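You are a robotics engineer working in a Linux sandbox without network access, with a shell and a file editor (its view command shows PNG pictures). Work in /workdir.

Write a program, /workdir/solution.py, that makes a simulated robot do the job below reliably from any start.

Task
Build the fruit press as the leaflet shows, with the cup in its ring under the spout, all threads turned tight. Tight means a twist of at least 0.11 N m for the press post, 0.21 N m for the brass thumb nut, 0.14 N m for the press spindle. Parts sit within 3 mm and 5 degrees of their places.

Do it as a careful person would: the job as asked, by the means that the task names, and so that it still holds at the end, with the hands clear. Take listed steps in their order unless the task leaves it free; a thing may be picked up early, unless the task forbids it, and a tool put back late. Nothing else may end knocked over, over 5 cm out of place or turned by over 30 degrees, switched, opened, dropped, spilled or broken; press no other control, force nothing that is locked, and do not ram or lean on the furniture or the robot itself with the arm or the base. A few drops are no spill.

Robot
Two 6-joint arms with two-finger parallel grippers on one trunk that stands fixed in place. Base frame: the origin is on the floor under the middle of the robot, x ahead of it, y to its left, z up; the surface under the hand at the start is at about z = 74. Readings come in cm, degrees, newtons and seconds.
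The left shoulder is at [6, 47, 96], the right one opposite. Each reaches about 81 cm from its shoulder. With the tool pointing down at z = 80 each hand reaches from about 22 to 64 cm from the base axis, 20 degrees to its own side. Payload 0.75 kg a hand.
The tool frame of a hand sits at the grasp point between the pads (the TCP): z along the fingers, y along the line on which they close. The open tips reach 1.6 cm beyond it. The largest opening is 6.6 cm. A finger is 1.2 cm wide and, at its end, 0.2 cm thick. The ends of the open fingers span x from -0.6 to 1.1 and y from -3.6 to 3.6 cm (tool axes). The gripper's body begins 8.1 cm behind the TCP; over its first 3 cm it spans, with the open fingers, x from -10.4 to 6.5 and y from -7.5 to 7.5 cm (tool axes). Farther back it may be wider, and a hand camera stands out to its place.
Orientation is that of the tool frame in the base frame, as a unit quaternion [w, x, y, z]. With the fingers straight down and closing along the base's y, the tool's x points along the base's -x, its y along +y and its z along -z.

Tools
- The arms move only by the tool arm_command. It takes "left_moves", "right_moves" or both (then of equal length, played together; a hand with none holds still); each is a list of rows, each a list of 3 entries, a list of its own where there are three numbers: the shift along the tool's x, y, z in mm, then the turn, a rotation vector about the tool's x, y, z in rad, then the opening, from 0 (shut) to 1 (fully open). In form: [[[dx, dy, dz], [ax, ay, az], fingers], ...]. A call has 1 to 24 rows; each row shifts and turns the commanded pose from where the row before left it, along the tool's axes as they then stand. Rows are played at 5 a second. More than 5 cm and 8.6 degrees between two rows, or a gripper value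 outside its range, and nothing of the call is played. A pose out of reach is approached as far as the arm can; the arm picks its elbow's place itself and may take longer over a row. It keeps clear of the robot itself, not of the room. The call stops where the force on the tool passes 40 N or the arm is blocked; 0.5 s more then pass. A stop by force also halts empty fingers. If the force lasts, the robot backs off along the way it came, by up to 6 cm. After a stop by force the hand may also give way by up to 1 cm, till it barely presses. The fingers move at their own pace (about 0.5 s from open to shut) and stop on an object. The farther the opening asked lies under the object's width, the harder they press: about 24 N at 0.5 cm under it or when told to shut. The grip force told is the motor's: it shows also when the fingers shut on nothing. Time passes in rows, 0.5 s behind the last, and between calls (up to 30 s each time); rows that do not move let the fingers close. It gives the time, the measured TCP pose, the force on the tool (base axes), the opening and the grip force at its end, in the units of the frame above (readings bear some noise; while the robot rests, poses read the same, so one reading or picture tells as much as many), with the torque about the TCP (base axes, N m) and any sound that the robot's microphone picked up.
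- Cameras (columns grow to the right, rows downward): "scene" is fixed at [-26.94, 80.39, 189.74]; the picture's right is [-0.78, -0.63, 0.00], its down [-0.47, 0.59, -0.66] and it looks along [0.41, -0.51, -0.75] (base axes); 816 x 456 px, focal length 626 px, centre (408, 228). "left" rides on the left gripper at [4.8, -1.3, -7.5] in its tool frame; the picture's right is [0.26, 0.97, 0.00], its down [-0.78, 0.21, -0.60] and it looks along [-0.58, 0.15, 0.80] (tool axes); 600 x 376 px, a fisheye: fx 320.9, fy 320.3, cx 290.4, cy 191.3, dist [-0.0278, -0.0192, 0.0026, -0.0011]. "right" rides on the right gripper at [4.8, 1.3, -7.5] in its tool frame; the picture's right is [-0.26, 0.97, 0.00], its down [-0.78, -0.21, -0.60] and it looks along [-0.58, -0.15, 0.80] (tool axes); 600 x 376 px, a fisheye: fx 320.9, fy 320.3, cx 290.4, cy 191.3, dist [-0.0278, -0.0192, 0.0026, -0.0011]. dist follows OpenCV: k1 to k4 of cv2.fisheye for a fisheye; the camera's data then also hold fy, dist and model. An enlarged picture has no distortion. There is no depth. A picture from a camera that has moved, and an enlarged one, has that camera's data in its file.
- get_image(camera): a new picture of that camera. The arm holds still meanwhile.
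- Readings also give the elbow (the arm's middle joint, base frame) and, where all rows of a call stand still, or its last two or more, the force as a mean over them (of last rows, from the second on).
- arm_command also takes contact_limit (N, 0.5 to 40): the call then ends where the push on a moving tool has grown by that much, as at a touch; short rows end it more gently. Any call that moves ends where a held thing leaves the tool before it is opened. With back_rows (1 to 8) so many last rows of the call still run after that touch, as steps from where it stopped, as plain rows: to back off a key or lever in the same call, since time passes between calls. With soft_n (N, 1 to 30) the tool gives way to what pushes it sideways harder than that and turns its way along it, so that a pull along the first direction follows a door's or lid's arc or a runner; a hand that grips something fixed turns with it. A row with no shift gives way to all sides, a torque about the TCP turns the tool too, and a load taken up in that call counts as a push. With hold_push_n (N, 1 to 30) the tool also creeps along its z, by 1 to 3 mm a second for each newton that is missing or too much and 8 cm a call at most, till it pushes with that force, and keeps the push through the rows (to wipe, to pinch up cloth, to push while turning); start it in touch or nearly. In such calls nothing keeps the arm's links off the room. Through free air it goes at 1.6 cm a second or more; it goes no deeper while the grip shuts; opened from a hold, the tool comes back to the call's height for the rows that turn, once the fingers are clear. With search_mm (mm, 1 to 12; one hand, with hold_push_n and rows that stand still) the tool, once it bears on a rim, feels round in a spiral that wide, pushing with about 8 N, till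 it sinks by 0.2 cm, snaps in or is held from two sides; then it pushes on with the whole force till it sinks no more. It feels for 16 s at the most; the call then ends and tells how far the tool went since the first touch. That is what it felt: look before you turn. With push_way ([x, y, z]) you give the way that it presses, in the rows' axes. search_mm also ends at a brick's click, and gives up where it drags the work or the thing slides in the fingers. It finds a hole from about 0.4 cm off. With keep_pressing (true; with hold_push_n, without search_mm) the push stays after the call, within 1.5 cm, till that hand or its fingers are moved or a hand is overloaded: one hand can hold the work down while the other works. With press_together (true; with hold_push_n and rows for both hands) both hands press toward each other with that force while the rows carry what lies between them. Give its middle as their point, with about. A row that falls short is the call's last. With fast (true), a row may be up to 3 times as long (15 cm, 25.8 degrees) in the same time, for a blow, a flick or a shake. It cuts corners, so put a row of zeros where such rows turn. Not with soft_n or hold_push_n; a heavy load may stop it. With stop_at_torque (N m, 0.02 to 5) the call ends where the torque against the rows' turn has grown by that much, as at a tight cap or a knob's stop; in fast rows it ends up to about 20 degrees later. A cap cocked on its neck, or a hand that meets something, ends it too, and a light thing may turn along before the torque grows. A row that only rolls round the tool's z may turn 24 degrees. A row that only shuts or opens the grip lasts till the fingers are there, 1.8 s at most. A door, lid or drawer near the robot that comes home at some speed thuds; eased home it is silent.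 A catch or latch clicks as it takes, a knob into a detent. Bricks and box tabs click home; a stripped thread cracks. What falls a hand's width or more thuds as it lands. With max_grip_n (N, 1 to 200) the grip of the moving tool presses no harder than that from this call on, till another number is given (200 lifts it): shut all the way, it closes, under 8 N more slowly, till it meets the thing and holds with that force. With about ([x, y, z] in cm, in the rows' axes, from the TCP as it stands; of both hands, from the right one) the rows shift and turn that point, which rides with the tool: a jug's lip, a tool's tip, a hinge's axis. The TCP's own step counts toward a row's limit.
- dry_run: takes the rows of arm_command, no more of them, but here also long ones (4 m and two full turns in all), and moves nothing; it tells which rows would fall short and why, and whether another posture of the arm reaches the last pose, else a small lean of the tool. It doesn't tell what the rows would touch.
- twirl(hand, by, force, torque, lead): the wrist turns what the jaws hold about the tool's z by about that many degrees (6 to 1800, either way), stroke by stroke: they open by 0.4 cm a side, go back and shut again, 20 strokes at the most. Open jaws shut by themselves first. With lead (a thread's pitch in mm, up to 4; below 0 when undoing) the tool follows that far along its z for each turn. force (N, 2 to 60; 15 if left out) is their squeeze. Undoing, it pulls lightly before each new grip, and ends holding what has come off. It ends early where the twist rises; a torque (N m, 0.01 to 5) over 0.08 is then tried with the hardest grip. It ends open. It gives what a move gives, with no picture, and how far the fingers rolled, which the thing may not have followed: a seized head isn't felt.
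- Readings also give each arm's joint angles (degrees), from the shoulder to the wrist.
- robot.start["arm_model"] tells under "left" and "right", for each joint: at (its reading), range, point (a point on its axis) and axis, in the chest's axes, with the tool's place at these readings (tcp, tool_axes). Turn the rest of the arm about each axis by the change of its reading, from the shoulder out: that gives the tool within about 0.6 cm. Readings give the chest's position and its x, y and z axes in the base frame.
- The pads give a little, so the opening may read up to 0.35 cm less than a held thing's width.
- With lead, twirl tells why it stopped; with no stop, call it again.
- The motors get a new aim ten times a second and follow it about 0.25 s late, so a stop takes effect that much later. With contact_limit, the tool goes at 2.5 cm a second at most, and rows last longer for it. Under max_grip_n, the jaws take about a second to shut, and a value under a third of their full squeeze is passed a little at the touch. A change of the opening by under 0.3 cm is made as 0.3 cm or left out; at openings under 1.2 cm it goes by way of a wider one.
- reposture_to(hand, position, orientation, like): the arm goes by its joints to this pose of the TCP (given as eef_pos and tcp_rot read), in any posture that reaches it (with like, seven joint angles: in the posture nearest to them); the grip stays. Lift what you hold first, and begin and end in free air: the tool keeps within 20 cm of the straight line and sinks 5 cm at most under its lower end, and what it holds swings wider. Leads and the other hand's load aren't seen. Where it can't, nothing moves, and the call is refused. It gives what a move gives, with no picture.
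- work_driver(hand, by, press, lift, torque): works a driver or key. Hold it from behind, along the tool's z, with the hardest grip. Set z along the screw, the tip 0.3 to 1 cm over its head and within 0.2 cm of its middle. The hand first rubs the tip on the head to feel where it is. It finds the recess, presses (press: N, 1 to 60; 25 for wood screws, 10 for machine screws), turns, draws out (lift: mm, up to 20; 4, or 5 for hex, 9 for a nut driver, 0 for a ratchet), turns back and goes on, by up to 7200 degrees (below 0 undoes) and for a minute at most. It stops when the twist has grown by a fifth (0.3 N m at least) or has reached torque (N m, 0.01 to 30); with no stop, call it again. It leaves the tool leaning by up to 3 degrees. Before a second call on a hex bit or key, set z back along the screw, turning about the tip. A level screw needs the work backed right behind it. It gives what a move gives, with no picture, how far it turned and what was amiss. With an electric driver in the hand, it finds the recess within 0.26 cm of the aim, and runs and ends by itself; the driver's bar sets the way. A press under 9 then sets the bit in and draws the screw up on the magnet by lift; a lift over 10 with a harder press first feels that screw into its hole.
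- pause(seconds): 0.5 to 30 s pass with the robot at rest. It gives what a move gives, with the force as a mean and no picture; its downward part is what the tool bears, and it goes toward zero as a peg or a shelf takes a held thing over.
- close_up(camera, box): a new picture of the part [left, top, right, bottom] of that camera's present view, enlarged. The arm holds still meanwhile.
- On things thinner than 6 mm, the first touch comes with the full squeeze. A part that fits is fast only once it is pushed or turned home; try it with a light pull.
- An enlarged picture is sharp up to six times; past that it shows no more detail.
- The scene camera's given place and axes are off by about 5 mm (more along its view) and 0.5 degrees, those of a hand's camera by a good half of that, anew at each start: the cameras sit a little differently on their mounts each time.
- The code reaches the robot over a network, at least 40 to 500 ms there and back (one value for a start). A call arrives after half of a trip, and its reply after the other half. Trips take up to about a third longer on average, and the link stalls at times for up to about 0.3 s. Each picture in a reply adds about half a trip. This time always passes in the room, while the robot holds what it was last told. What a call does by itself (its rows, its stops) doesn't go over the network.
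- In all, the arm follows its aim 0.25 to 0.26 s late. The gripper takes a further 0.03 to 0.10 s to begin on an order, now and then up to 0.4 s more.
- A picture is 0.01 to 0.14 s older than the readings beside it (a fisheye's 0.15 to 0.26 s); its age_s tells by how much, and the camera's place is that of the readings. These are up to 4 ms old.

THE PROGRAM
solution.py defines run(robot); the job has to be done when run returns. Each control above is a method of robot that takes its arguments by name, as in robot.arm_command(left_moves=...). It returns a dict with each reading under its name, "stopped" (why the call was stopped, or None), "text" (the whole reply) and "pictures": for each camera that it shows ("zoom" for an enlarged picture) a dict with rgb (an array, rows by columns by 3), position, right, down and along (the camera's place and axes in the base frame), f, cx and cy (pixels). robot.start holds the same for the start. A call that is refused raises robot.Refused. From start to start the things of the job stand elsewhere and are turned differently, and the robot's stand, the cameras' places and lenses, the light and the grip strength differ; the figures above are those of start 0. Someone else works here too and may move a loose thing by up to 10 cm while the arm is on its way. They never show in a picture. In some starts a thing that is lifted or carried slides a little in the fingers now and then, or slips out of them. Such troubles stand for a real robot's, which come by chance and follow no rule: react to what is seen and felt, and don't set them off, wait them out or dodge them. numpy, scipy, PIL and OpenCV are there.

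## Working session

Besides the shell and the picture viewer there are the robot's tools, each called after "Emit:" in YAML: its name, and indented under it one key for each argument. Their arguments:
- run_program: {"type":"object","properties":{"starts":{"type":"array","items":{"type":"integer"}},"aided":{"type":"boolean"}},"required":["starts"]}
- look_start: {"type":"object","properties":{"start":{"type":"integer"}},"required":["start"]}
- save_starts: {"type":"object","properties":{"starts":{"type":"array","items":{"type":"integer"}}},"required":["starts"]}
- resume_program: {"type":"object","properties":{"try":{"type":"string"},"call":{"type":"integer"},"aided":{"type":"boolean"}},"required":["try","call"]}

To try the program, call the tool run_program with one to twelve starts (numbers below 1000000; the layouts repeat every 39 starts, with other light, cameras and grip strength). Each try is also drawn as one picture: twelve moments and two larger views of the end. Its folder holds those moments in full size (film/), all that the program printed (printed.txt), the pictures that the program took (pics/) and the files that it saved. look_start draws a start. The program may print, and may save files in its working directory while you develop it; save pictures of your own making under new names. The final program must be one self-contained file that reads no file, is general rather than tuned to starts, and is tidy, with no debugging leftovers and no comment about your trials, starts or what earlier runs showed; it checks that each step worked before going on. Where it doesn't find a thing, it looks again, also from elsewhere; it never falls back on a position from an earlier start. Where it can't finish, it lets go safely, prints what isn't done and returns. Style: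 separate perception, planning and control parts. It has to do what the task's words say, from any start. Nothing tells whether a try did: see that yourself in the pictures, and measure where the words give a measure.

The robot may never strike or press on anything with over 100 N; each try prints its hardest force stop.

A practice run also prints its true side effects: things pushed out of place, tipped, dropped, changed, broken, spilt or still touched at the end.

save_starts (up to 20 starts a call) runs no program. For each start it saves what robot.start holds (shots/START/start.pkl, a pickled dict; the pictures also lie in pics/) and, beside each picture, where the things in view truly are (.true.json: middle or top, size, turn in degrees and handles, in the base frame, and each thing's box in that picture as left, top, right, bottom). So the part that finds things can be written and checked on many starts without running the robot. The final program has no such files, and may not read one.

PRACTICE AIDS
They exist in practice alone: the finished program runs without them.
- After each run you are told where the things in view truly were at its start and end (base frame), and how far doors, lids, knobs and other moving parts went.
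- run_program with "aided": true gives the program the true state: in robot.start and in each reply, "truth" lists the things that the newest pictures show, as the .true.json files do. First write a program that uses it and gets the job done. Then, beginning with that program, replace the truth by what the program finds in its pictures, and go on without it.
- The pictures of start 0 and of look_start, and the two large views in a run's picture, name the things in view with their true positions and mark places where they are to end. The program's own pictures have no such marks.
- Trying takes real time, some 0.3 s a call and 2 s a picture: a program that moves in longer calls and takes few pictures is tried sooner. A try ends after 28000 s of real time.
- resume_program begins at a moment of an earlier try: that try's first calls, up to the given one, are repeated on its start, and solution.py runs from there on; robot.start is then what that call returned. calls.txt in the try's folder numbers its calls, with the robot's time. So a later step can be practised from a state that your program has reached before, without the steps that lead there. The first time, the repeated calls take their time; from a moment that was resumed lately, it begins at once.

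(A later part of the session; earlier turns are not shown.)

Emit:
run_program:
  starts: [38,34,16,22,19,17,0,14,5,35,36,30]
  aided: true

```text
start 38: the program ran to its end; ended at 826 s after 429 calls; force stops 0; side effects: fp hoop is still touched; picture: runs/037_start38/film.png
truly, at the start (base frame, cm): oak stave middle [54.9, 55.0, 79.7], turned -93.0 degrees; oak stave middle [54.7, 50.8, 79.7], turned -93.0 degrees; oak stave middle [54.5, 46.6, 79.7], turned -93.0 degrees; oak stave middle [54.3, 42.4, 79.7], turned -93.0 degrees; oak stave middle [54.1, 38.2, 79.7], turned -93.0 degrees; oak stave middle [60.5, 54.7, 79.7], turned -93.0 degrees; oak stave middle [60.3, 50.5, 79.7], turned -93.0 degrees; oak stave middle [60.1, 46.3, 79.7], turned -93.0 degrees; oak stave middle [59.9, 42.1, 79.7], turned -93.0 degrees; oak stave middle [59.7, 37.9, 79.7], turned -93.0 degrees; basket hoop middle [65.1, -12.9, 74.8], turned -24.0 degrees; pressing ram middle [42.8, 36.3, 79.6], turned 170.0 degrees; press yoke middle [39.2, -15.0, 75.0], turned 92.0 degrees; enamel juice cup middle [73.0, 20.5, 75.7], turned -40.0 degrees; press post middle [47.7, -4.2, 83.7], turned -91.0 degrees; brass thumb nut middle [47.7, -9.1, 77.5], turned -91.0 degrees
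truly, at the end (base frame, cm): oak stave middle [61.6, 16.8, 84.6], turned -162.0 degrees; oak stave middle [52.5, 19.8, 84.6], turned 126.0 degrees; oak stave middle [52.5, 10.2, 84.6], turned -126.0 degrees; oak stave middle [56.0, 9.1, 84.6], turned -90.0 degrees; oak stave middle [61.6, 13.2, 84.6], turned -18.0 degrees; oak stave middle [59.5, 10.2, 84.6], turned 126.0 degrees; oak stave middle [59.5, 19.7, 84.6], turned -126.0 degrees; oak stave middle [50.3, 16.8, 84.6], turned 162.0 degrees; oak stave middle [50.5, 13.2, 84.6], turned -162.0 degrees; oak stave middle [56.0, 20.7, 84.6], turned -90.0 degrees; basket hoop middle [55.9, 15.1, 90.8], turned 0.0 degrees; pressing ram middle [42.8, 36.3, 79.6], turned 170.0 degrees; press yoke middle [39.2, -15.0, 75.0], turned 92.0 degrees; enamel juice cup middle [73.0, 20.5, 75.7], turned -40.0 degrees; press post middle [47.7, -4.2, 83.7], turned -91.0 degrees; brass thumb nut middle [47.7, -9.1, 77.5], turned -91.0 degrees
survey 140; s54 72; s18 62; s-18 38; s-54 36; s-90 32; s-126 33; s-162 32; s162 37; s126 42; s90 32; 
 FAIL hoop 357 Trying again, since the hoop does not go in.

 FAIL hoop 415 Trying again, since the hoop does not go in.

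 FAIL hoop 429 Trying again, since there is no place to set the hoop down.

 FAIL hoop 429 Trying again, since there is no place to set the hoop down.

 FAIL hoop 429 Trying again, since there is no place to set the hoop down.

 FAIL hoop 429 Not done, since there is no place to set the hoop down: hoop, ram, left post, right post, yoke, left nut, right nut, spindle, cup.
Trying again, since there is no place to set the hoop down.
Trying again, since there is no place to set the hoop down.
The hands are not clear of the work, since there is no place to set the hoop down.

calls 429 cpu 70

start 34: the program ran to its end; ended at 2685 s after 1062 calls; force stops 0; side effects: none; picture: runs/037_start34/film.png
truly, at the start (base frame, cm): oak stave middle [39.5, 52.5, 79.7], turned -92.0 degrees; oak stave middle [39.4, 48.3, 79.7], turned -92.0 degrees; oak stave middle [39.3, 44.1, 79.7], turned -92.0 degrees; oak stave middle [39.2, 39.9, 79.7], turned -92.0 degrees; oak stave middle [39.1, 35.7, 79.7], turned -92.0 degrees; oak stave middle [45.1, 52.3, 79.7], turned -92.0 degrees; oak stave middle [45.0, 48.1, 79.7], turned -92.0 degrees; oak stave middle [44.9, 43.9, 79.7], turned -92.0 degrees; oak stave middle [44.8, 39.7, 79.7], turned -92.0 degrees; oak stave middle [44.7, 35.5, 79.7], turned -92.0 degrees; basket hoop middle [51.4, -10.1, 74.8], turned 174.0 degrees; pressing ram middle [27.9, 40.1, 79.6], turned -108.0 degrees; press yoke middle [24.8, -15.2, 75.0], turned -84.0 degrees; enamel juice cup middle [39.2, 63.2, 75.7], turned 60.0 degrees; press post middle [33.4, -6.0, 83.7], turned -91.0 degrees; brass thumb nut middle [33.4, -10.9, 77.5], turned -91.0 degrees
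truly, at the end (base frame, cm): oak stave middle [35.4, 13.1, 84.6], turned -161.0 degrees; oak stave middle [41.0, 9.1, 84.6], turned -91.0 degrees; oak stave middle [46.6, 16.8, 84.6], turned 18.0 degrees; oak stave middle [44.4, 19.8, 84.6], turned -126.0 degrees; oak stave middle [44.5, 10.2, 84.6], turned -54.0 degrees; oak stave middle [46.6, 13.2, 84.6], turned -18.0 degrees; oak stave middle [35.4, 16.9, 84.6], turned 162.0 degrees; oak stave middle [41.1, 20.9, 84.6], turned 90.0 degrees; oak stave middle [37.7, -1.2, 74.5], turned -76.0 degrees; oak stave middle [37.5, 19.8, 84.6], turned 126.0 degrees; basket hoop middle [41.1, 15.2, 88.9], turned 0.0 degrees; pressing ram middle [41.0, 15.0, 85.3], turned -109.0 degrees; press yoke middle [41.0, 15.0, 93.2], turned -90.0 degrees; enamel juice cup middle [28.7, 14.9, 76.9], turned 168.0 degrees; press post middle [41.0, 25.8, 87.9], turned -70.0 degrees; brass thumb nut middle [41.0, 25.8, 94.6], turned 152.0 degrees
survey 155; s54 68; s18 36; s-18 43; s-54 37; s-90 42; s-126 36; s-162 48; s162 39; s126 55; s90 43; 
 FAIL hoop 289 Trying again, since the hoop does not sit in its place.
   HEARD 320 thud
hoop 112; ram 49; leftpost 286; rightpost 302;    STOP 594 stopped in row 6 (left hand): the arm was blocked; the commanded pose is now the measured one

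 FAIL yoke 594 Trying again, since the left arm was stopped on its way.
yoke 42; 
 FAIL leftnut 615 Trying again, since the nut 1 has to be found again: it is no longer where it was.
leftnut 355; rightnut 328; spindle 406; cup 56; 
calls 1062 cpu 103

start 16: the program ran to its end; ended at 3720 s after 2080 calls; force stops 45, the hardest at 55 N; side effects: none; picture: runs/037_start16/film.png
truly, at the start (base frame, cm): oak stave middle [54.3, 43.5, 79.7], turned -60.0 degrees; oak stave middle [56.5, 39.9, 79.7], turned -60.0 degrees; oak stave middle [58.6, 36.2, 79.7], turned -60.0 degrees; oak stave middle [60.7, 32.6, 79.7], turned -60.0 degrees; oak stave middle [62.8, 29.0, 79.7], turned -60.0 degrees; oak stave middle [59.2, 46.3, 79.7], turned -60.0 degrees; oak stave middle [61.3, 42.7, 79.7], turned -60.0 degrees; oak stave middle [63.4, 39.1, 79.7], turned -60.0 degrees; oak stave middle [65.5, 35.5, 79.7], turned -60.0 degrees; oak stave middle [67.7, 31.8, 79.7], turned -60.0 degrees; basket hoop middle [62.7, -25.3, 74.8], turned 173.0 degrees; pressing ram middle [39.4, 36.2, 79.6], turned -171.0 degrees; press yoke middle [34.0, -23.4, 75.0], turned -96.0 degrees; enamel juice cup middle [34.8, 56.4, 75.7], turned -67.0 degrees; press post middle [47.6, -13.5, 83.7], turned -87.0 degrees; brass thumb nut middle [47.9, -18.4, 77.5], turned -87.0 degrees
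truly, at the end (base frame, cm): oak stave middle [54.5, 14.7, 84.6], turned -126.0 degrees; oak stave middle [45.4, 8.2, 84.6], turned 18.0 degrees; oak stave middle [56.6, 11.8, 84.6], turned -162.0 degrees; oak stave middle [54.5, 5.2, 84.6], turned -54.0 degrees; oak stave middle [51.0, 4.0, 84.6], turned -90.0 degrees; oak stave middle [47.5, 5.2, 84.6], turned 53.0 degrees; oak stave middle [45.5, 11.8, 84.6], turned 162.0 degrees; oak stave middle [47.5, 14.8, 84.6], turned 126.0 degrees; oak stave middle [56.6, 8.2, 84.6], turned -18.0 degrees; oak stave middle [51.0, 15.9, 84.6], turned -89.0 degrees; basket hoop middle [51.2, 9.9, 88.9], turned -2.0 degrees; pressing ram middle [51.0, 10.0, 85.3], turned 99.0 degrees; press yoke middle [51.0, 10.0, 93.2], turned 90.0 degrees; enamel juice cup middle [34.8, 56.4, 75.7], turned -67.0 degrees; press post middle [51.0, 20.8, 87.9], turned -151.0 degrees; brass thumb nut middle [51.0, 20.8, 94.6], turned 161.0 degrees
row 4 (left hand): the force on the tool passed its limit at 47 N (the readings are from after the stop); the commanded pose is now the measured one
   STOP 1916 stopped in row 4 (left hand): the force on the tool passed its limit at 49 N (the readings are from after the stop); the commanded pose is now the measured one
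   STOP 1929 stopped in row 4 (left hand): the force on the tool passed its limit at 49 N (the readings are from after the stop); the commanded pose is now the measured one
   STOP 1942 stopped in row 4 (left hand): the force on the tool passed its limit at 54 N (the readings are from after the stop); the commanded pose is now the measured one
   STOP 1955 stopped in row 4 (left hand): the force on the tool passed its limit at 53 N (the readings are from after the stop); the commanded pose is now the measured one
   STOP 1968 stopped in row 4 (left hand): the force on the tool passed its limit at 51 N (the readings are from after the stop); the commanded pose is now the measured one
   STOP 1981 stopped in row 4 (left hand): the force on the tool passed its limit at 49 N (the readings are from after the stop); the commanded pose is now the measured one
   STOP 1994 stopped in row 4 (left hand): the force on the tool passed its limit at 46 N (the readings are from after the stop); the commanded pose is now the measured one
   STOP 2007 stopped in row 4 (left hand): the force on the tool passed its limit at 53 N (the readings are from after the stop); the commanded pose is now the measured one
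   STOP 2020 stopped in row 4 (left hand): the force on the tool passed its limit at 51 N (the readings are from after the stop); the commanded pose is now the measured one
   STOP 2033 stopped in row 4 (left hand): the force on the tool passed its limit at 48 N (the readings are from after the stop); the commanded pose is now the measured one
   STOP 2046 stopped in row 4 (left hand): the force on the tool passed its limit at 52 N (the readings are from after the stop); the commanded pose is now the measured one
   STOP 2059 stopped in row 4 (left hand): the force on the tool passed its limit at 51 N (the readings are from after the stop); the commanded pose is now the measured one
   STOP 2072 stopped in row 4 (left hand): the force on the tool passed its limit at 52 N (the readings are from after the stop); the commanded pose is now the measured one

 FAIL spindle 2078 Not done, since the spindle does not get tight: spindle, cup.

calls 2080 cpu 173

start 22: the program ran to its end; ended at 3425 s after 1840 calls; force stops 0; side effects: none; picture: runs/037_start22/film.png
truly, at the start (base frame, cm): oak stave middle [63.8, 33.8, 79.7], turned -113.0 degrees; oak stave middle [62.2, 29.9, 79.7], turned -113.0 degrees; oak stave middle [60.6, 26.1, 79.7], turned -113.0 degrees; oak stave middle [59.0, 22.2, 79.7], turned -113.0 degrees; oak stave middle [57.4, 18.3, 79.7], turned -113.0 degrees; oak stave middle [69.0, 31.7, 79.7], turned -113.0 degrees; oak stave middle [67.4, 27.8, 79.7], turned -113.0 degrees; oak stave middle [65.8, 23.9, 79.7], turned -113.0 degrees; oak stave middle [64.2, 20.0, 79.7], turned -113.0 degrees; oak stave middle [62.6, 16.2, 79.7], turned -113.0 degrees; basket hoop middle [66.7, -32.7, 74.8], turned 22.0 degrees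; pressing ram middle [44.4, 17.0, 79.6], turned -34.0 degrees; press yoke middle [42.6, -38.2, 75.0], turned -90.0 degrees; enamel juice cup middle [47.8, 33.7, 75.7], turned 170.0 degrees; press post middle [49.3, -28.5, 83.7], turned -86.0 degrees; brass thumb nut middle [49.7, -33.3, 77.5], turned -86.0 degrees
truly, at the end (base frame, cm): 
survey 151; s54 61; s18 73; s-18 80; s-54 62; s-90 84; s-126 54; s-162 49; s162 79; s126 73; s90 29; hoop 38; ram 58; leftpost 299; rightpost 291; yoke 61; leftnut 348; rightnut 352; 
 FAIL spindle 1188 Trying again, since the spindle does not get tight.

 FAIL spindle 1318 Trying again, since the spindle does not get tight.

 FAIL spindle 1448 Trying again, since the spindle does not get tight.

 FAIL spindle 1578 Trying again, since the spindle does not get tight.

 FAIL spindle 1708 Trying again, since the spindle does not get tight.

 FAIL spindle 1838 Not done, since the spindle does not get tight: spindle, cup.

calls 1840 cpu 167

start 19: the program crashed; ended at 820 s after 427 calls; force stops 0; side effects: none; picture: runs/037_start19/film.png
truly, at the start (base frame, cm): oak stave middle [57.6, 30.8, 79.7], turned -89.0 degrees; oak stave middle [57.7, 26.6, 79.7], turned -89.0 degrees; oak stave middle [57.8, 22.4, 79.7], turned -89.0 degrees; oak stave middle [57.9, 18.2, 79.7], turned -89.0 degrees; oak stave middle [58.0, 14.0, 79.7], turned -89.0 degrees; oak stave middle [63.2, 30.9, 79.7], turned -89.0 degrees; oak stave middle [63.3, 26.7, 79.7], turned -89.0 degrees; oak stave middle [63.4, 22.5, 79.7], turned -89.0 degrees; oak stave middle [63.5, 18.3, 79.7], turned -89.0 degrees; oak stave middle [63.6, 14.1, 79.7], turned -89.0 degrees; basket hoop middle [60.6, -27.3, 74.8],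 turned 92.0 degrees; pressing ram middle [36.5, 21.4, 79.6], turned -88.0 degrees; press yoke middle [34.5, -48.9, 75.0], turned 77.0 degrees; enamel juice cup middle [39.4, 39.0, 75.7], turned -65.0 degrees; press post middle [44.2, -24.5, 83.7], turned -89.0 degrees; brass thumb nut middle [44.2, -29.4, 77.5], turned -89.0 degrees
truly, at the end (base frame, cm): oak stave middle [54.5, -9.8, 84.6], turned 126.0 degrees; oak stave middle [56.6, -3.2, 84.6], turned -162.0 degrees; oak stave middle [54.5, -0.2, 84.6], turned -126.0 degrees; oak stave middle [56.6, -6.8, 84.6], turned 162.0 degrees; oak stave middle [45.4, -3.2, 84.6], turned 162.0 degrees; oak stave middle [47.6, -0.2, 84.6], turned -54.0 degrees; oak stave middle [51.0, -10.9, 84.6], turned 90.0 degrees; oak stave middle [47.6, -9.8, 84.6], turned -125.0 degrees; oak stave middle [45.4, -6.9, 84.6], turned -162.0 degrees; oak stave middle [51.0, 0.9, 84.6], turned -89.0 degrees; basket hoop middle [51.0, -4.9, 88.9], turned 179.0 degrees; pressing ram middle [51.0, -5.1, 85.3], turned 32.0 degrees; press yoke middle [34.5, -48.9, 75.0], turned 77.0 degrees; enamel juice cup middle [39.4, 39.0, 75.7], turned -65.0 degrees; press post middle [44.2, -24.5, 83.7], turned -89.0 degrees; brass thumb nut middle [44.2, -29.3, 77.5], turned -89.0 degrees
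p.asarray(points, float) @ np.swapaxes(frame[..., :3, :3], -1, -2) + (
           ~~~~~~~~~~~~~~~~~~~~~~~~~~^~~~~~~~~~~~~~~~~~~~~~~~~~~~~~~~~~~~~~~~~
ValueError: matmul: Input operand 1 has a mismatch in its core dimension 0, with gufunc signature (n?,k),(k,m?)->(n?,m?) (size 3 is different from 0)

Traceback (most recent call last):
  File "solution.py", line 2650, in run
    _run(robot); print('\ncalls',robot.n,'cpu %d'%(time.process_time()-t0))
    ~~~~^^^^^^^
  File "solution.py", line 2510, in run
    job.persist(job.install, *steps[0])
    ~~~~~~~~~~~^^^^^^^^^^^^^^^^^^^^^^^^
  File "solution.py", line 2486, in persist
    return work(*details)
  File "solution.py", line 2639, in g
    try: f(job,*a)
         ~^^^^^^^^
  File "solution.py", line 2465, in install
    self.find(part, target)
    ~~~~~~~~~^^^^^^^^^^^^^^
  File "solution.py", line 2112, in find
    seen = self.eyes.search(part, pictures, about, guesses) if pictures else None
           ~~~~~~~~~~~~~~~~^^^^^^^^^^^^^^^^^^^^^^^^^^^^^^^^
  File "solution.py", line 1346, in search
    findings = [confirmed(pictures, part.shape, guess, spread([0.4, 0.4, 0.4], [2, 2, 3])) for guess in guesses]
                ~~~~~~~~~^^^^^^^^^^^^^^^^^^^^^^^^^^^^^^^^^^^^^^^^^^^^^^^^^^^^^^^^^^^^^^^^^
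  File "solution.py", line 1168, in confirmed
    findings = [finding_in(picture, shape, guess, doubt) for picture in pictures]
                ~~~~~~~~~~^^^^^^^^^^^^^^^^^^^^^^^^^^^^^^
  File "solution.py", line 1163, in finding_in
    return Finding(fit.pose, fit.support * min(1, 0.2 + colour_support(picture, shape, fit.pose)), share * (fit.seen >= 20))
                                                        ~~~~~~~~~~~~~~^^^^^^^^^^^^^^^^^^^^^^^^^^
  File "solution.py", line 898, in colour_support
    pixels = picture.pixels(moved(inv(picture.camera) @ frame, points)).round().astype(int)
                            ~~~~~^^^^^^^^^^^^^^^^^^^^^^^^^^^^^^^^^^^^^
  File "solution.py", line 79, in moved
    return np.asarray(points, float) @ np.swapaxes(frame[..., :3, :3], -1, -2) + (
           ~~~~~~~~~~~~~~~~~~~~~~~~~~^~~~~~~~~~~~~~~~~~~~~~~~~~~~~~~~~~~~~~~~~
ValueError: matmul: Input operand 1 has a mismatch in its core dimension 0, with gufunc signature (n?,k),(k,m?)->(n?,m?) (size 3 is different from 0)

start 17: the program ran to its end; ended at 827 s after 388 calls; force stops 0; side effects: fp hoop is still touched; picture: runs/037_start17/film.png
truly, at the start (base frame, cm): oak stave middle [55.9, 46.2, 79.7], turned -63.0 degrees; oak stave middle [57.7, 42.4, 79.7], turned -63.0 degrees; oak stave middle [59.6, 38.7, 79.7], turned -63.0 degrees; oak stave middle [61.5, 34.9, 79.7], turned -63.0 degrees; oak stave middle [63.4, 31.2, 79.7], turned -63.0 degrees; oak stave middle [60.9, 48.7, 79.7], turned -63.0 degrees; oak stave middle [62.7, 45.0, 79.7], turned -63.0 degrees; oak stave middle [64.6, 41.2, 79.7], turned -63.0 degrees; oak stave middle [66.5, 37.5, 79.7], turned -63.0 degrees; oak stave middle [68.4, 33.7, 79.7], turned -63.0 degrees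; basket hoop middle [63.9, -17.0, 74.8], turned -173.0 degrees; pressing ram middle [44.9, 37.2, 79.6], turned -170.0 degrees; press yoke middle [38.0, -9.2, 75.0], turned 91.0 degrees; enamel juice cup middle [47.3, 49.2, 75.7], turned -24.0 degrees; press post middle [48.5, -9.5, 83.7], turned -90.0 degrees; brass thumb nut middle [48.5, -14.4, 77.5], turned -90.0 degrees
truly, at the end (base frame, cm): oak stave middle [61.6, 11.8, 84.6], turned -162.0 degrees; oak stave middle [50.5, 8.2, 84.6], turned 18.0 degrees; oak stave middle [52.5, 5.2, 84.6], turned -126.0 degrees; oak stave middle [52.7, 14.6, 84.6], turned -54.0 degrees; oak stave middle [61.6, 8.2, 84.6], turned -18.0 degrees; oak stave middle [59.4, 5.3, 84.6], turned -54.0 degrees; oak stave middle [50.6, 11.8, 84.6], turned 162.0 degrees; oak stave middle [59.4, 14.6, 84.6], turned -126.0 degrees; oak stave middle [56.0, 4.1, 84.6], turned -90.0 degrees; oak stave middle [56.0, 15.8, 84.6], turned -90.0 degrees; basket hoop middle [56.1, 9.7, 91.4], turned 0.0 degrees; pressing ram middle [44.9, 37.2, 79.6], turned -170.0 degrees; press yoke middle [38.0, -9.2, 75.0], turned 91.0 degrees; enamel juice cup middle [47.3, 49.2, 75.7], turned -24.0 degrees; press post middle [48.5, -9.5, 83.7], turned -90.0 degrees; brass thumb nut middle [48.5, -14.4, 77.5], turned -90.0 degrees
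survey 151; s54 66; s18 48; s-18 34; s-54 36; s-90 41; s-126 41; s-162 35; s162 62; s126 40; s90 50;    STOP 290 stopped in row 6 (right hand): the held thing left the tool; the commanded pose is now the measured one

 FAIL hoop 290 Trying again, since the hoop has left the fingers.

 FAIL hoop 388 Trying again, since there is no place to set the hoop down.

 FAIL hoop 388 Trying again, since there is no place to set the hoop down.

 FAIL hoop 388 Trying again, since there is no place to set the hoop down.

 FAIL hoop 388 Trying again, since there is no place to set the hoop down.

 FAIL hoop 388 Not done, since there is no place to set the hoop down: hoop, ram, left post, right post, yoke, left nut, right nut, spindle, cup.
Trying again, since there is no place to set the hoop down.
Trying again, since there is no place to set the hoop down.
The hands are not clear of the work, since there is no place to set the hoop down.

calls 388 cpu 60

start 0: the program ran to its end; ended at 4231 s after 2073 calls; force stops 77, the hardest at 53 N; side effects: none; picture: runs/037_start0/film.png
truly, at the start (base frame, cm): oak stave middle [44.0, 48.4, 79.7], turned -76.0 degrees; oak stave middle [45.1, 44.3, 79.7], turned -76.0 degrees; oak stave middle [46.1, 40.3, 79.7], turned -76.0 degrees; oak stave middle [47.2, 36.2, 79.7], turned -76.0 degrees; oak stave middle [48.2, 32.1, 79.7], turned -76.0 degrees; oak stave middle [49.5, 49.8, 79.7], turned -76.0 degrees; oak stave middle [50.5, 45.7, 79.7], turned -76.0 degrees; oak stave middle [51.5, 41.7, 79.7], turned -76.0 degrees; oak stave middle [52.6, 37.6, 79.7], turned -76.0 degrees; oak stave middle [53.6, 33.5, 79.7], turned -76.0 degrees; basket hoop middle [51.3, -21.3, 74.8], turned 102.0 degrees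; pressing ram middle [30.8, 37.5, 79.6], turned -67.0 degrees; press yoke middle [25.4, -22.2, 75.0], turned -88.0 degrees; enamel juice cup middle [33.9, 51.6, 75.7], turned -143.0 degrees; press post middle [33.6, -12.8, 83.7], turned -89.0 degrees; brass thumb nut middle [33.7, -17.7, 77.5], turned -89.0 degrees
truly, at the end (base frame, cm): oak stave middle [41.0, 4.1, 84.6], turned -90.0 degrees; oak stave middle [37.5, 14.8, 84.6], turned 126.0 degrees; oak stave middle [35.5, 11.8, 84.6], turned 162.0 degrees; oak stave middle [44.5, 14.8, 84.6], turned 54.0 degrees; oak stave middle [37.5, -5.2, 75.4], turned 90.0 degrees; oak stave middle [41.0, 15.9, 84.6], turned 90.0 degrees; oak stave middle [46.6, 8.2, 84.6], turned 162.0 degrees; oak stave middle [37.5, 5.3, 84.6], turned -126.0 degrees; oak stave middle [44.4, 5.3, 84.6], turned -54.0 degrees; oak stave middle [46.6, 11.8, 84.6], turned 18.0 degrees; basket hoop middle [41.1, 9.9, 88.9], turned -180.0 degrees; pressing ram middle [41.1, 10.0, 85.3], turned -47.0 degrees; press yoke middle [41.1, 10.1, 93.2], turned -90.0 degrees; enamel juice cup middle [33.9, 51.6, 75.7], turned -143.0 degrees; press post middle [41.0, 20.8, 87.9], turned -160.0 degrees; brass thumb nut middle [41.0, 20.8, 94.6], turned -23.0 degrees
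row 4 (left hand): the force on the tool passed its limit at 51 N (the readings are from after the stop); the commanded pose is now the measured one
   STOP 1909 stopped in row 4 (left hand): the force on the tool passed its limit at 47 N (the readings are from after the stop); the commanded pose is now the measured one
   STOP 1922 stopped in row 4 (left hand): the force on the tool passed its limit at 52 N (the readings are from after the stop); the commanded pose is now the measured one
   STOP 1935 stopped in row 4 (left hand): the force on the tool passed its limit at 52 N (the readings are from after the stop); the commanded pose is now the measured one
   STOP 1948 stopped in row 4 (left hand): the force on the tool passed its limit at 50 N (the readings are from after the stop); the commanded pose is now the measured one
   STOP 1961 stopped in row 4 (left hand): the force on the tool passed its limit at 52 N (the readings are from after the stop); the commanded pose is now the measured one
   STOP 1974 stopped in row 4 (left hand): the force on the tool passed its limit at 52 N (the readings are from after the stop); the commanded pose is now the measured one
   STOP 1987 stopped in row 4 (left hand): the force on the tool passed its limit at 49 N (the readings are from after the stop); the commanded pose is now the measured one
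   STOP 2000 stopped in row 4 (left hand): the force on the tool passed its limit at 46 N (the readings are from after the stop); the commanded pose is now the measured one
   STOP 2013 stopped in row 4 (left hand): the force on the tool passed its limit at 46 N (the readings are from after the stop); the commanded pose is now the measured one
   STOP 2026 stopped in row 4 (left hand): the force on the tool passed its limit at 47 N (the readings are from after the stop); the commanded pose is now the measured one
   STOP 2039 stopped in row 4 (left hand): the force on the tool passed its limit at 47 N (the readings are from after the stop); the commanded pose is now the measured one
   STOP 2052 stopped in row 4 (left hand): the force on the tool passed its limit at 50 N (the readings are from after the stop); the commanded pose is now the measured one
   STOP 2065 stopped in row 4 (left hand): the force on the tool passed its limit at 48 N (the readings are from after the stop); the commanded pose is now the measured one

 FAIL spindle 2071 Not done, since the spindle does not get tight: spindle, cup.

calls 2073 cpu 183

start 14: the program ran to its end; ended at 635 s after 322 calls; force stops 0; side effects: fp hoop is still touched; picture: runs/037_start14/film.png
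truly, at the start (base frame, cm): oak stave middle [60.4, 40.8, 79.7], turned -92.0 degrees; oak stave middle [60.2, 36.6, 79.7], turned -92.0 degrees; oak stave middle [60.0, 32.4, 79.7], turned -92.0 degrees; oak stave middle [59.9, 28.2, 79.7], turned -92.0 degrees; oak stave middle [59.7, 24.0, 79.7], turned -92.0 degrees; oak stave middle [66.0, 40.6, 79.7], turned -92.0 degrees; oak stave middle [65.8, 36.4, 79.7], turned -92.0 degrees; oak stave middle [65.6, 32.2, 79.7], turned -92.0 degrees; oak stave middle [65.5, 28.0, 79.7], turned -92.0 degrees; oak stave middle [65.3, 23.8, 79.7], turned -92.0 degrees; basket hoop middle [67.2, -31.6, 74.8], turned 1.0 degrees; pressing ram middle [54.8, 54.3, 79.6], turned 178.0 degrees; press yoke middle [40.4, -24.5, 75.0], turned 87.0 degrees; enamel juice cup middle [46.6, 43.8, 75.7], turned -125.0 degrees; press post middle [51.7, -13.9, 83.7], turned -92.0 degrees; brass thumb nut middle [51.5, -18.8, 77.5], turned -92.0 degrees
truly, at the end (base frame, cm): oak stave middle [59.4, 9.7, 84.6], turned -126.0 degrees; oak stave middle [52.5, 0.2, 84.6], turned -126.0 degrees; oak stave middle [56.0, -0.9, 84.6], turned -90.0 degrees; oak stave middle [61.6, 3.2, 84.6], turned -18.0 degrees; oak stave middle [50.4, 3.2, 84.6], turned -162.0 degrees; oak stave middle [56.0, 10.7, 84.6], turned -90.0 degrees; oak stave middle [52.5, 9.8, 84.6], turned -54.0 degrees; oak stave middle [59.5, 0.3, 84.6], turned -54.0 degrees; oak stave middle [50.4, 6.8, 84.6], turned 162.0 degrees; oak stave middle [61.6, 6.8, 84.6], turned -162.0 degrees; basket hoop middle [55.8, 4.9, 91.3], turned -180.0 degrees; pressing ram middle [54.8, 54.3, 79.6], turned 178.0 degrees; press yoke middle [40.4, -24.5, 75.0], turned 87.0 degrees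; enamel juice cup middle [46.6, 43.8, 75.7], turned -125.0 degrees; press post middle [51.7, -13.9, 83.7], turned -92.0 degrees; brass thumb nut middle [51.5, -18.8, 77.5], turned -92.0 degrees
survey 146; s54 66; s18 33; s-18 30; s-54 66; s-90 41; s-126 35; s-162 30; s162 43; s126 35; s90 24; 
 FAIL hoop 322 Trying again, since there is no place to set the hoop down.

 FAIL hoop 322 Trying again, since there is no place to set the hoop down.

 FAIL hoop 322 Trying again, since there is no place to set the hoop down.

 FAIL hoop 322 Trying again, since there is no place to set the hoop down.

 FAIL hoop 322 Trying again, since there is no place to set the hoop down.

 FAIL hoop 322 Not done, since there is no place to set the hoop down: hoop, ram, left post, right post, yoke, left nut, right nut, spindle, cup.
Trying again, since there is no place to set the hoop down.
Trying again, since there is no place to set the hoop down.
The hands are not clear of the work, since there is no place to set the hoop down.

calls 322 cpu 52

start 5: the program ran to its end; ended at 3708 s after 1827 calls; force stops 0; side effects: none; picture: runs/037_start5/film.png
truly, at the start (base frame, cm): oak stave middle [55.1, 40.2, 79.7], turned -113.0 degrees; oak stave middle [53.4, 36.4, 79.7], turned -113.0 degrees; oak stave middle [51.8, 32.5, 79.7], turned -113.0 degrees; oak stave middle [50.1, 28.7, 79.7], turned -113.0 degrees; oak stave middle [48.4, 24.8, 79.7], turned -113.0 degrees; oak stave middle [60.2, 38.0, 79.7], turned -113.0 degrees; oak stave middle [58.6, 34.2, 79.7], turned -113.0 degrees; oak stave middle [56.9, 30.3, 79.7], turned -113.0 degrees; oak stave middle [55.2, 26.4, 79.7], turned -113.0 degrees; oak stave middle [53.6, 22.6, 79.7], turned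 -113.0 degrees; basket hoop middle [60.4, -24.2, 74.8], turned 15.0 degrees; pressing ram middle [37.5, 20.5, 79.6], turned 14.0 degrees; press yoke middle [35.3, -28.5, 75.0], turned -91.0 degrees; enamel juice cup middle [40.6, 37.7, 75.7], turned -3.0 degrees; press post middle [44.6, -20.5, 83.7], turned -96.0 degrees; brass thumb nut middle [44.1, -25.4, 77.5], turned -96.0 degrees
truly, at the end (base frame, cm): oak stave middle [51.0, -5.8, 84.6], turned -90.0 degrees; oak stave middle [45.4, -1.8, 84.6], turned -162.0 degrees; oak stave middle [54.5, -4.7, 84.6], turned -54.0 degrees; oak stave middle [54.5, 4.8, 84.6], turned -126.0 degrees; oak stave middle [56.6, -1.8, 84.6], turned -18.0 degrees; oak stave middle [56.6, 1.8, 84.6], turned -162.0 degrees; oak stave middle [51.0, 5.9, 84.6], turned -90.0 degrees; oak stave middle [47.5, 4.8, 84.6], turned 126.0 degrees; oak stave middle [45.4, 1.9, 84.6], turned 162.0 degrees; oak stave middle [47.5, -4.8, 84.6], turned -126.0 degrees; basket hoop middle [51.1, 0.0, 88.9], turned -1.0 degrees; pressing ram middle [51.1, 0.0, 85.3], turned -25.0 degrees; press yoke middle [51.1, 0.1, 93.2], turned -90.0 degrees; enamel juice cup middle [40.6, 37.7, 75.7], turned -3.0 degrees; press post middle [51.0, 10.8, 87.9], turned -30.0 degrees; brass thumb nut middle [51.0, -10.8, 94.6], turned 17.0 degrees
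survey 156; s54 63; s18 33; s-18 71; s-54 81; s-90 77; s-126 55; s-162 41; s162 38; s126 50; s90 38; hoop 57; ram 46; leftpost 311; rightpost 323; yoke 45; leftnut 365; rightnut 378; 
 FAIL spindle 1105 Trying again, since the spindle does not get tight.

 FAIL spindle 1249 Trying again, since the spindle does not get tight.

 FAIL spindle 1393 Trying again, since the spindle does not get tight.

 FAIL spindle 1537 Trying again, since the spindle does not get tight.

 FAIL spindle 1681 Trying again, since the spindle does not get tight.

 FAIL spindle 1825 Not done, since the spindle does not get tight: spindle, cup.

calls 1827 cpu 165

start 35: the program ran to its end; ended at 4401 s after 2037 calls; force stops 95, the hardest at 55 N; side effects: none; picture: runs/037_start35/film.png
truly, at the start (base frame, cm): oak stave middle [46.1, 47.1, 79.7], turned -101.0 degrees; oak stave middle [45.3, 43.0, 79.7], turned -101.0 degrees; oak stave middle [44.5, 38.9, 79.7], turned -101.0 degrees; oak stave middle [43.8, 34.7, 79.7], turned -101.0 degrees; oak stave middle [43.0, 30.6, 79.7], turned -101.0 degrees; oak stave middle [51.6, 46.1, 79.7], turned -101.0 degrees; oak stave middle [50.8, 42.0, 79.7], turned -101.0 degrees; oak stave middle [50.1, 37.9, 79.7], turned -101.0 degrees; oak stave middle [49.3, 33.7, 79.7], turned -101.0 degrees; oak stave middle [48.5, 29.6, 79.7], turned -101.0 degrees; basket hoop middle [44.7, -27.6, 74.8], turned 177.0 degrees; pressing ram middle [27.4, 28.8, 79.6], turned -111.0 degrees; press yoke middle [24.4, -20.1, 75.0], turned -89.0 degrees; enamel juice cup middle [31.0, 42.8, 75.7], turned -119.0 degrees; press post middle [32.3, -10.5, 83.7], turned -90.0 degrees; brass thumb nut middle [32.2, -15.4, 77.5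], turned -90.0 degrees
truly, at the end (base frame, cm): oak stave middle [44.5, 5.2, 84.6], turned 125.0 degrees; oak stave middle [41.0, 4.1, 84.6], turned -90.0 degrees; oak stave middle [46.7, 8.2, 84.6], turned -18.0 degrees; oak stave middle [44.5, 14.7, 84.6], turned -126.0 degrees; oak stave middle [46.6, 11.8, 84.6], turned 18.0 degrees; oak stave middle [35.4, 8.2, 84.6], turned -162.0 degrees; oak stave middle [41.0, 15.9, 84.6], turned 90.0 degrees; oak stave middle [35.4, 11.8, 84.6], turned 162.0 degrees; oak stave middle [37.6, 14.8, 84.6], turned 126.0 degrees; oak stave middle [37.6, 5.3, 84.6], turned -126.0 degrees; basket hoop middle [41.2, 10.2, 88.9], turned -179.0 degrees; pressing ram middle [41.0, 10.0, 85.3], turned -2.0 degrees; press yoke middle [41.0, 9.9, 93.2], turned -90.0 degrees; enamel juice cup middle [31.0, 42.8, 75.7], turned -119.0 degrees; press post middle [41.0, 20.8, 87.9], turned -30.0 degrees; brass thumb nut middle [41.0, 20.8, 94.6], turned -23.0 degrees
row 3 (left hand): the force on the tool passed its limit at 53 N (the readings are from after the stop); the commanded pose is now the measured one
   STOP 1873 stopped in row 4 (left hand): the force on the tool passed its limit at 52 N (the readings are from after the stop); the commanded pose is now the measured one
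   STOP 1886 stopped in row 4 (left hand): the force on the tool passed its limit at 53 N (the readings are from after the stop); the commanded pose is now the measured one
   STOP 1899 stopped in row 4 (left hand): the force on the tool passed its limit at 51 N (the readings are from after the stop); the commanded pose is now the measured one
   STOP 1912 stopped in row 3 (left hand): the force on the tool passed its limit at 52 N (the readings are from after the stop); the commanded pose is now the measured one
   STOP 1925 stopped in row 3 (left hand): the force on the tool passed its limit at 52 N (the readings are from after the stop); the commanded pose is now the measured one
   STOP 1938 stopped in row 4 (left hand): the force on the tool passed its limit at 51 N (the readings are from after the stop); the commanded pose is now the measured one
   STOP 1951 stopped in row 4 (left hand): the force on the tool passed its limit at 52 N (the readings are from after the stop); the commanded pose is now the measured one
   STOP 1964 stopped in row 4 (left hand): the force on the tool passed its limit at 52 N (the readings are from after the stop); the commanded pose is now the measured one
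   STOP 1977 stopped in row 4 (left hand): the force on the tool passed its limit at 54 N (the readings are from after the stop); the commanded pose is now the measured one
   STOP 1990 stopped in row 4 (left hand): the force on the tool passed its limit at 51 N (the readings are from after the stop); the commanded pose is now the measured one
   STOP 2003 stopped in row 3 (left hand): the force on the tool passed its limit at 52 N (the readings are from after the stop); the commanded pose is now the measured one
   STOP 2016 stopped in row 4 (left hand): the force on the tool passed its limit at 52 N (the readings are from after the stop); the commanded pose is now the measured one
   STOP 2029 stopped in row 3 (left hand): the force on the tool passed its limit at 52 N (the readings are from after the stop); the commanded pose is now the measured one

 FAIL spindle 2035 Not done, since the spindle does not get tight: spindle, cup.

calls 2037 cpu 156

start 36: the program ran to its end; ended at 3529 s after 2029 calls; force stops 77, the hardest at 55 N; side effects: none; picture: runs/037_start36/film.png
truly, at the start (base frame, cm): oak stave middle [35.0, 41.0, 79.7], turned -91.0 degrees; oak stave middle [35.0, 36.8, 79.7], turned -91.0 degrees; oak stave middle [34.9, 32.6, 79.7], turned -91.0 degrees; oak stave middle [34.8, 28.4, 79.7], turned -91.0 degrees; oak stave middle [34.7, 24.2, 79.7], turned -91.0 degrees; oak stave middle [40.6, 40.9, 79.7], turned -91.0 degrees; oak stave middle [40.6, 36.7, 79.7], turned -91.0 degrees; oak stave middle [40.5, 32.5, 79.7], turned -91.0 degrees; oak stave middle [40.4, 28.3, 79.7], turned -91.0 degrees; oak stave middle [40.3, 24.1, 79.7], turned -91.0 degrees; basket hoop middle [51.8, -29.4, 74.8], turned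 164.0 degrees; pressing ram middle [62.9, 10.0, 79.6], turned 149.0 degrees; press yoke middle [23.5, -23.2, 75.0], turned -89.0 degrees; enamel juice cup middle [25.0, 37.2, 75.7], turned -167.0 degrees; press post middle [37.1, -13.0, 83.7], turned -95.0 degrees; brass thumb nut middle [36.7, -17.9, 77.5], turned -95.0 degrees
truly, at the end (base frame, cm): oak stave middle [44.5, 0.2, 84.6], turned 126.0 degrees; oak stave middle [37.5, 9.8, 84.6], turned 126.0 degrees; oak stave middle [46.6, 3.1, 84.6], turned 162.0 degrees; oak stave middle [35.4, 6.9, 84.6], turned -18.0 degrees; oak stave middle [37.5, 0.2, 84.6], turned -126.0 degrees; oak stave middle [41.0, 10.9, 84.6], turned 90.0 degrees; oak stave middle [35.4, 3.1, 84.6], turned -162.0 degrees; oak stave middle [46.6, 6.8, 84.6], turned -162.0 degrees; oak stave middle [41.0, -0.9, 84.6], turned -90.0 degrees; oak stave middle [44.4, 9.8, 84.6], turned 54.0 degrees; basket hoop middle [40.9, 4.9, 88.9], turned -179.0 degrees; pressing ram middle [41.1, 4.9, 85.3], turned -161.0 degrees; press yoke middle [40.9, 5.1, 93.2], turned -90.0 degrees; enamel juice cup middle [25.0, 37.2, 75.7], turned -167.0 degrees; press post middle [41.0, 15.8, 87.9], turned 143.0 degrees; brass thumb nut middle [41.0, 15.8, 94.6], turned -33.0 degrees
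row 4 (left hand): the force on the tool passed its limit at 54 N (the readings are from after the stop); the commanded pose is now the measured one
   STOP 1865 stopped in row 4 (left hand): the force on the tool passed its limit at 55 N (the readings are from after the stop); the commanded pose is now the measured one
   STOP 1878 stopped in row 4 (left hand): the force on the tool passed its limit at 54 N (the readings are from after the stop); the commanded pose is now the measured one
   STOP 1891 stopped in row 4 (left hand): the force on the tool passed its limit at 55 N (the readings are from after the stop); the commanded pose is now the measured one
   STOP 1904 stopped in row 4 (left hand): the force on the tool passed its limit at 48 N (the readings are from after the stop); the commanded pose is now the measured one
   STOP 1917 stopped in row 4 (left hand): the force on the tool passed its limit at 45 N (the readings are from after the stop); the commanded pose is now the measured one
   STOP 1930 stopped in row 4 (left hand): the force on the tool passed its limit at 52 N (the readings are from after the stop); the commanded pose is now the measured one
   STOP 1943 stopped in row 4 (left hand): the force on the tool passed its limit at 46 N (the readings are from after the stop); the commanded pose is now the measured one
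   STOP 1956 stopped in row 4 (left hand): the force on the tool passed its limit at 53 N (the readings are from after the stop); the commanded pose is now the measured one
   STOP 1969 stopped in row 4 (left hand): the force on the tool passed its limit at 53 N (the readings are from after the stop); the commanded pose is now the measured one
   STOP 1982 stopped in row 4 (left hand): the force on the tool passed its limit at 52 N (the readings are from after the stop); the commanded pose is now the measured one
   STOP 1995 stopped in row 4 (left hand): the force on the tool passed its limit at 53 N (the readings are from after the stop); the commanded pose is now the measured one
   STOP 2008 stopped in row 4 (left hand): the force on the tool passed its limit at 50 N (the readings are from after the stop); the commanded pose is now the measured one
   STOP 2021 stopped in row 4 (left hand): the force on the tool passed its limit at 52 N (the readings are from after the stop); the commanded pose is now the measured one

 FAIL spindle 2027 Not done, since the spindle does not get tight: spindle, cup.

calls 2029 cpu 168

start 30: the program ran to its end; ended at 795 s after 468 calls; force stops 0; side effects: fp hoop is still touched; picture: runs/037_start30/film.png
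truly, at the start (base frame, cm): oak stave middle [49.2, 50.6, 79.7], turned -85.0 degrees; oak stave middle [49.6, 46.4, 79.7], turned -85.0 degrees; oak stave middle [49.9, 42.3, 79.7], turned -85.0 degrees; oak stave middle [50.3, 38.1, 79.7], turned -85.0 degrees; oak stave middle [50.6, 33.9, 79.7], turned -85.0 degrees; oak stave middle [54.8, 51.1, 79.7], turned -85.0 degrees; oak stave middle [55.2, 46.9, 79.7], turned -85.0 degrees; oak stave middle [55.5, 42.7, 79.7], turned -85.0 degrees; oak stave middle [55.9, 38.5, 79.7], turned -85.0 degrees; oak stave middle [56.2, 34.3, 79.7], turned -85.0 degrees; basket hoop middle [60.5, -11.2, 74.8], turned -11.0 degrees; pressing ram middle [37.7, 52.3, 79.6], turned 31.0 degrees; press yoke middle [37.4, -23.0, 75.0], turned 101.0 degrees; enamel juice cup middle [67.0, 54.4, 75.7], turned -10.0 degrees; press post middle [46.6, -9.7, 83.7], turned -89.0 degrees; brass thumb nut middle [46.7, -14.6, 77.5], turned -89.0 degrees
truly, at the end (base frame, cm): oak stave middle [51.0, 9.1, 84.6], turned 90.0 degrees; oak stave middle [45.4, 16.8, 84.6], turned 162.0 degrees; oak stave middle [56.6, 13.1, 84.6], turned -18.0 degrees; oak stave middle [54.5, 19.7, 84.6], turned -126.0 degrees; oak stave middle [56.6, 16.8, 84.6], turned -162.0 degrees; oak stave middle [51.0, 20.9, 84.6], turned 90.0 degrees; oak stave middle [45.4, 13.1, 84.6], turned -162.0 degrees; oak stave middle [47.5, 19.7, 84.6], turned 126.0 degrees; oak stave middle [47.5, 10.2, 84.6], turned -126.0 degrees; oak stave middle [54.5, 10.2, 84.6], turned -54.0 degrees; basket hoop middle [50.9, 15.1, 91.0], turned 1.0 degrees; pressing ram middle [37.7, 52.3, 79.6], turned 31.0 degrees; press yoke middle [37.4, -23.0, 75.0], turned 101.0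 degrees; enamel juice cup middle [67.0, 54.4, 75.7], turned -10.0 degrees; press post middle [46.6, -9.7, 83.7], turned -89.0 degrees; brass thumb nut middle [46.7, -14.6, 77.5], turned -89.0 degrees
survey 131; s54 59; s18 30; s-18 29; s-54 39; s-90 37; s-126 40; s-162 34; s162 28; s126 34; s90 36; 
 FAIL hoop 346 Trying again, since the hoop does not go in.

 FAIL hoop 403 Trying again, since the hoop does not go in.

 FAIL hoop 460 Trying again, since the hoop does not go in.

 FAIL hoop 468 Trying again, since there is no place to set the hoop down.

 FAIL hoop 468 Trying again, since there is no place to set the hoop down.

 FAIL hoop 468 Not done, since there is no place to set the hoop down: hoop, ram, left post, right post, yoke, left nut, right nut, spindle, cup.
Trying again, since there is no place to set the hoop down.
Trying again, since there is no place to set the hoop down.
The hands are not clear of the work, since there is no place to set the hoop down.

calls 468 cpu 77
```

```bash
cd /workdir; ls runs | grep 037; for s in 14 30; do echo == $s; awk '/DONE s90/{f=1} f' runs/037_start$s/notes.txt | cut -c1-190 | head -52; done
```

```text
037_start0
037_start14
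037_start16
037_start17
037_start19
037_start22
037_start30
037_start34
037_start35
037_start36
037_start38
037_start5
== 14
[293] DONE s90 
[293] pick hoop right cost=4.64 width=1.53 at=[5.12 3.71 1.1 ] tilt=5.06
[295] locate hoop support=0.88 seen=137 err=[-0.1   0.04  0.02  0.15 -0.25 -0.04]
[297] approach 0 off=0.18 miss=[0.12 0.06 0.13] force=[-2.8 -0.7  1.6]
[298] closed hoop width=1.48 wanted=1.53 error=[-0.03  0.13 -0.12 -0.21  0.12  0.01] grip=26.20
[299] lifted rise=[-0.11 -0.07  2.4 ] force=[ 0.9 -0.5 -4.5]
[299] seat hoop cost=inf seat=0
[299] hand over hoop cost=1.29 at=[-5.15 -3.67  1.08]
[302] measure hoop right support=0.75 seen=99 err=[-0.19  0.14  0.44 -1.15  2.58 -0.53]
[305] measure hoop left support=0.64 seen=153 err=[ 0.05 -0.09  0.05 -0.2   0.03 -1.63]
[307] approach 0 off=0.18 miss=[-0.05 -0.04  0.17] force=[ 3.1 -5.4  1.4]
[308] closed hoop width=1.52 wanted=1.53 error=[-0.14 -0.01 -0.1   0.09 -0.14  0.1 ] grip=26.20
[312] seat hoop cost=1.37 seat=0
[312] side view merit=19.84 stay=False sight=[ -6.57 -18.3   14.32] across=0.66
[316] anchor left support=0.77 seen=452 err=[ 0.   -0.01  0.01 -0.03 -0.1   0.09]
[317] anchor right support=0.85 seen=463 err=[-0.02 -0.03 -0.02  0.01 -0.09  0.12]
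[317] measure hoop left support=0.53 seen=244 err=[ 0.18  0.09  0.5   1.2  -2.71 -0.97]
[317] measure hoop right support=0.53 seen=244 err=[ 0.18  0.09  0.5   1.2  -2.71 -0.97]
[318] approach 0 off=0.09 miss=[ 0.01 -0.03  0.03] force=[ 0.  -1.6  0.8]
[319] pushed goal=0.60 lag=0.03 at=[ 0.06 -0.06  0.85 -0.66 -0.17  0.56] force=[1.3 0.6 0.6]
[320] pushed goal=-0.25 lag=0.03 at=[ 0.25 -0.28  0.92 -1.44 -0.9   0.54] force=[-1.6  1.8  9. ]
[321] pushed goal=-0.70 lag=0.03 at=[ 0.36 -0.35  0.95 -1.66 -1.21  0.3 ] force=[-0.7  2.  12.3]
[322] seat hoop cost=inf seat=0
[322] trouble there is no place to set the hoop down 
[322] seat hoop cost=inf seat=0
[322] trouble there is no place to set the hoop down 
[322] seat hoop cost=inf seat=0
[322] trouble there is no place to set the hoop down 
[322] seat hoop cost=inf seat=0
[322] trouble there is no place to set the hoop down 
[322] seat hoop cost=inf seat=0
[322] trouble there is no place to set the hoop down 
[322] seat hoop cost=inf seat=0
[322] trouble there is no place to set the hoop down 
[322] trouble there is no place to set the hoop down 
== 30
[277] DONE s90 
[277] pick hoop right cost=5.03 width=1.53 at=[ 5.08 -3.77  1.08] tilt=39.75
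[279] locate hoop support=0.58 seen=166 err=[ 0.01  0.03  0.09 -0.34  0.31  0.23]
[281] approach 0 off=0.12 miss=[-0.05 -0.04 -0.1 ] force=[-3.3 -2.1  1.9]
[282] closed hoop width=1.44 wanted=1.53 error=[ 0.11  0.    0.04 -0.01  0.07 -0.04] grip=31.90
[283] lifted rise=[-0.    0.03  2.44] force=[ 6.5  2.6 -4.4]
[283] seat hoop cost=inf seat=0
[283] hand over hoop cost=0.85 at=[-1.95  6.01  1.1 ]
[286] measure hoop right support=0.59 seen=97 err=[-0.2  -0.11  0.36  2.05  2.47  1.1 ]
[288] measure hoop left support=0.60 seen=123 err=[-0.03 -0.14 -0.15 -0.11  0.17  0.23]
[290] approach 0 off=0.12 miss=[-0.06  0.11  0.  ] force=[ 2.  -3.8  0.5]
[291] closed hoop width=1.48 wanted=1.53 error=[-0.01 -0.12 -0.    0.19  0.22  0.15] grip=31.40
[295] seat hoop cost=0.97 seat=0
[295] side view merit=24.97 stay=False sight=[ -6.27 -20.71  10.72] across=0.73
[298] anchor left support=0.64 seen=457 err=[ 0.03  0.06 -0.03  0.07 -0.13 -0.04]
[299] anchor right support=0.71 seen=406 err=[ 0.    0.03 -0.    0.07 -0.01 -0.02]
[299] measure hoop left support=0.53 seen=307 err=[-0.04 -0.18  0.75 -4.56 -1.67 -0.78]
[299] measure hoop right support=0.53 seen=307 err=[-0.04 -0.18  0.75 -4.56 -1.67 -0.78]
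[300] approach 0 off=0.14 miss=[-0.06 -0.11 -0.05] force=[ 0.   0.2 -0.2]
[301] approach 1 off=0.06 miss=[ 0.    0.05 -0.  ] force=[ 0.5 -0.8  0. ]
[302] pushed goal=0.60 lag=0.00 at=[ 0.15 -0.15  1.17 -0.18 -0.53 -0.2 ] force=[ 0.2 -1.5 10.6]
[303] seat hoop cost=1.77 seat=0
[303] side view merit=13.99 stay=False sight=[ -4.73 -25.74  18.76] across=0.66
[306] anchor left support=0.60 seen=352 err=[-0.03  0.   -0.07 -0.05 -0.02  0.02]
[307] anchor right support=0.74 seen=616 err=[-0.04 -0.03 -0.01 -0.07  0.06 -0.04]
[307] measure hoop left support=0.56 seen=284 err=[ 0.    0.01  0.01 -0.18 -0.23 -0.19]
[307] measure hoop right support=0.56 seen=284 err=[ 0.    0.01  0.01 -0.18 -0.23 -0.19]
[308] approach 0 off=0.06 miss=[-0.02 -0.04 -0.02] force=[ 0.7 -0.1  0.1]
[309] pushed goal=0.60 lag=0.00 at=[ 0.08 -0.17  1.18 -0.32 -0.4  -0.03] force=[-0.4 -1.5 11.5]
[310] seat hoop cost=1.68 seat=0
[310] side view merit=24.18 stay=False sight=[ -4.02 -21.76   9.68] across=0.76
[313] anchor left support=0.60 seen=347 err=[-0.03 -0.02 -0.02 -0.09 -0.02  0.05]
[314] anchor right support=0.71 seen=426 err=[ 0.01  0.01  0.04 -0.03 -0.06  0.03]
[314] measure hoop left support=0.58 seen=285 err=[ 0.    0.03 -0.01  0.08  0.19  0.02]
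[314] measure hoop right support=0.58 seen=285 err=[ 0.    0.03 -0.01  0.08  0.19  0.02]
[315] approach 0 off=0.11 miss=[-0.08 -0.03 -0.03] force=[ 1.  -0.1  0.9]
[316] pushed goal=0.60 lag=0.00 at=[ 0.05 -0.16  1.16 -0.2  -0.32 -0.12] force=[ 0.1 -1.   9.6]
[317] seat hoop cost=1.50 seat=0
[317] side view merit=6.91 stay=False sight=[-17.12 -24.02  12.91] across=0.49
[320] anchor left support=0.62 seen=446 err=[-0.04  0.06 -0.01  0.08 -0.09 -0.01]
[321] anchor right support=0.77 seen=405 err=[ 0.05  0.02  0.03  0.08 -0.04 -0.08]
[321] measure hoop left support=0.53 seen=303 err=[ 0.03 -0.01  0.03 -0.09  0.57  0.16]
[321] measure hoop right support=0.53 seen=303 err=[ 0.03 -0.01  0.03 -0.09  0.57  0.16]
[322] approach 0 off=0.06 miss=[ 0.04  0.   -0.07] force=[ 0.7 -1.4 -0.4]
[323] pushed goal=0.60 lag=0.00 at=[ 0.2  -0.22  1.23 -0.39 -0.76 -0.18] force=[ 1.  -1.2 11.4]
[324] seat hoop cost=1.67 seat=0
[324] side view merit=7.51 stay=False sight=[-12.85 -13.94  14.96] across=0.32
[327] anchor left support=0.60 seen=442 err=[-0.    0.03  0.01 -0.   -0.1   0.01]
[328] anchor right support=0.71 seen=571 err=[-0.02 -0.   -0.01  0.08  0.11 -0.14]
[328] measure hoop left support=0.53 seen=297 err=[-0.01 -0.03 -0.06  0.33 -0.51 -0.12]
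[328] measure hoop right support=0.53 seen=297 err=[-0.01 -0.03 -0.06  0.33 -0.51 -0.12]
[329] approach 0 off=0.05 miss=[ 0.01  0.02 -0.18] force=[ 0.   0.3 -0.3]
```

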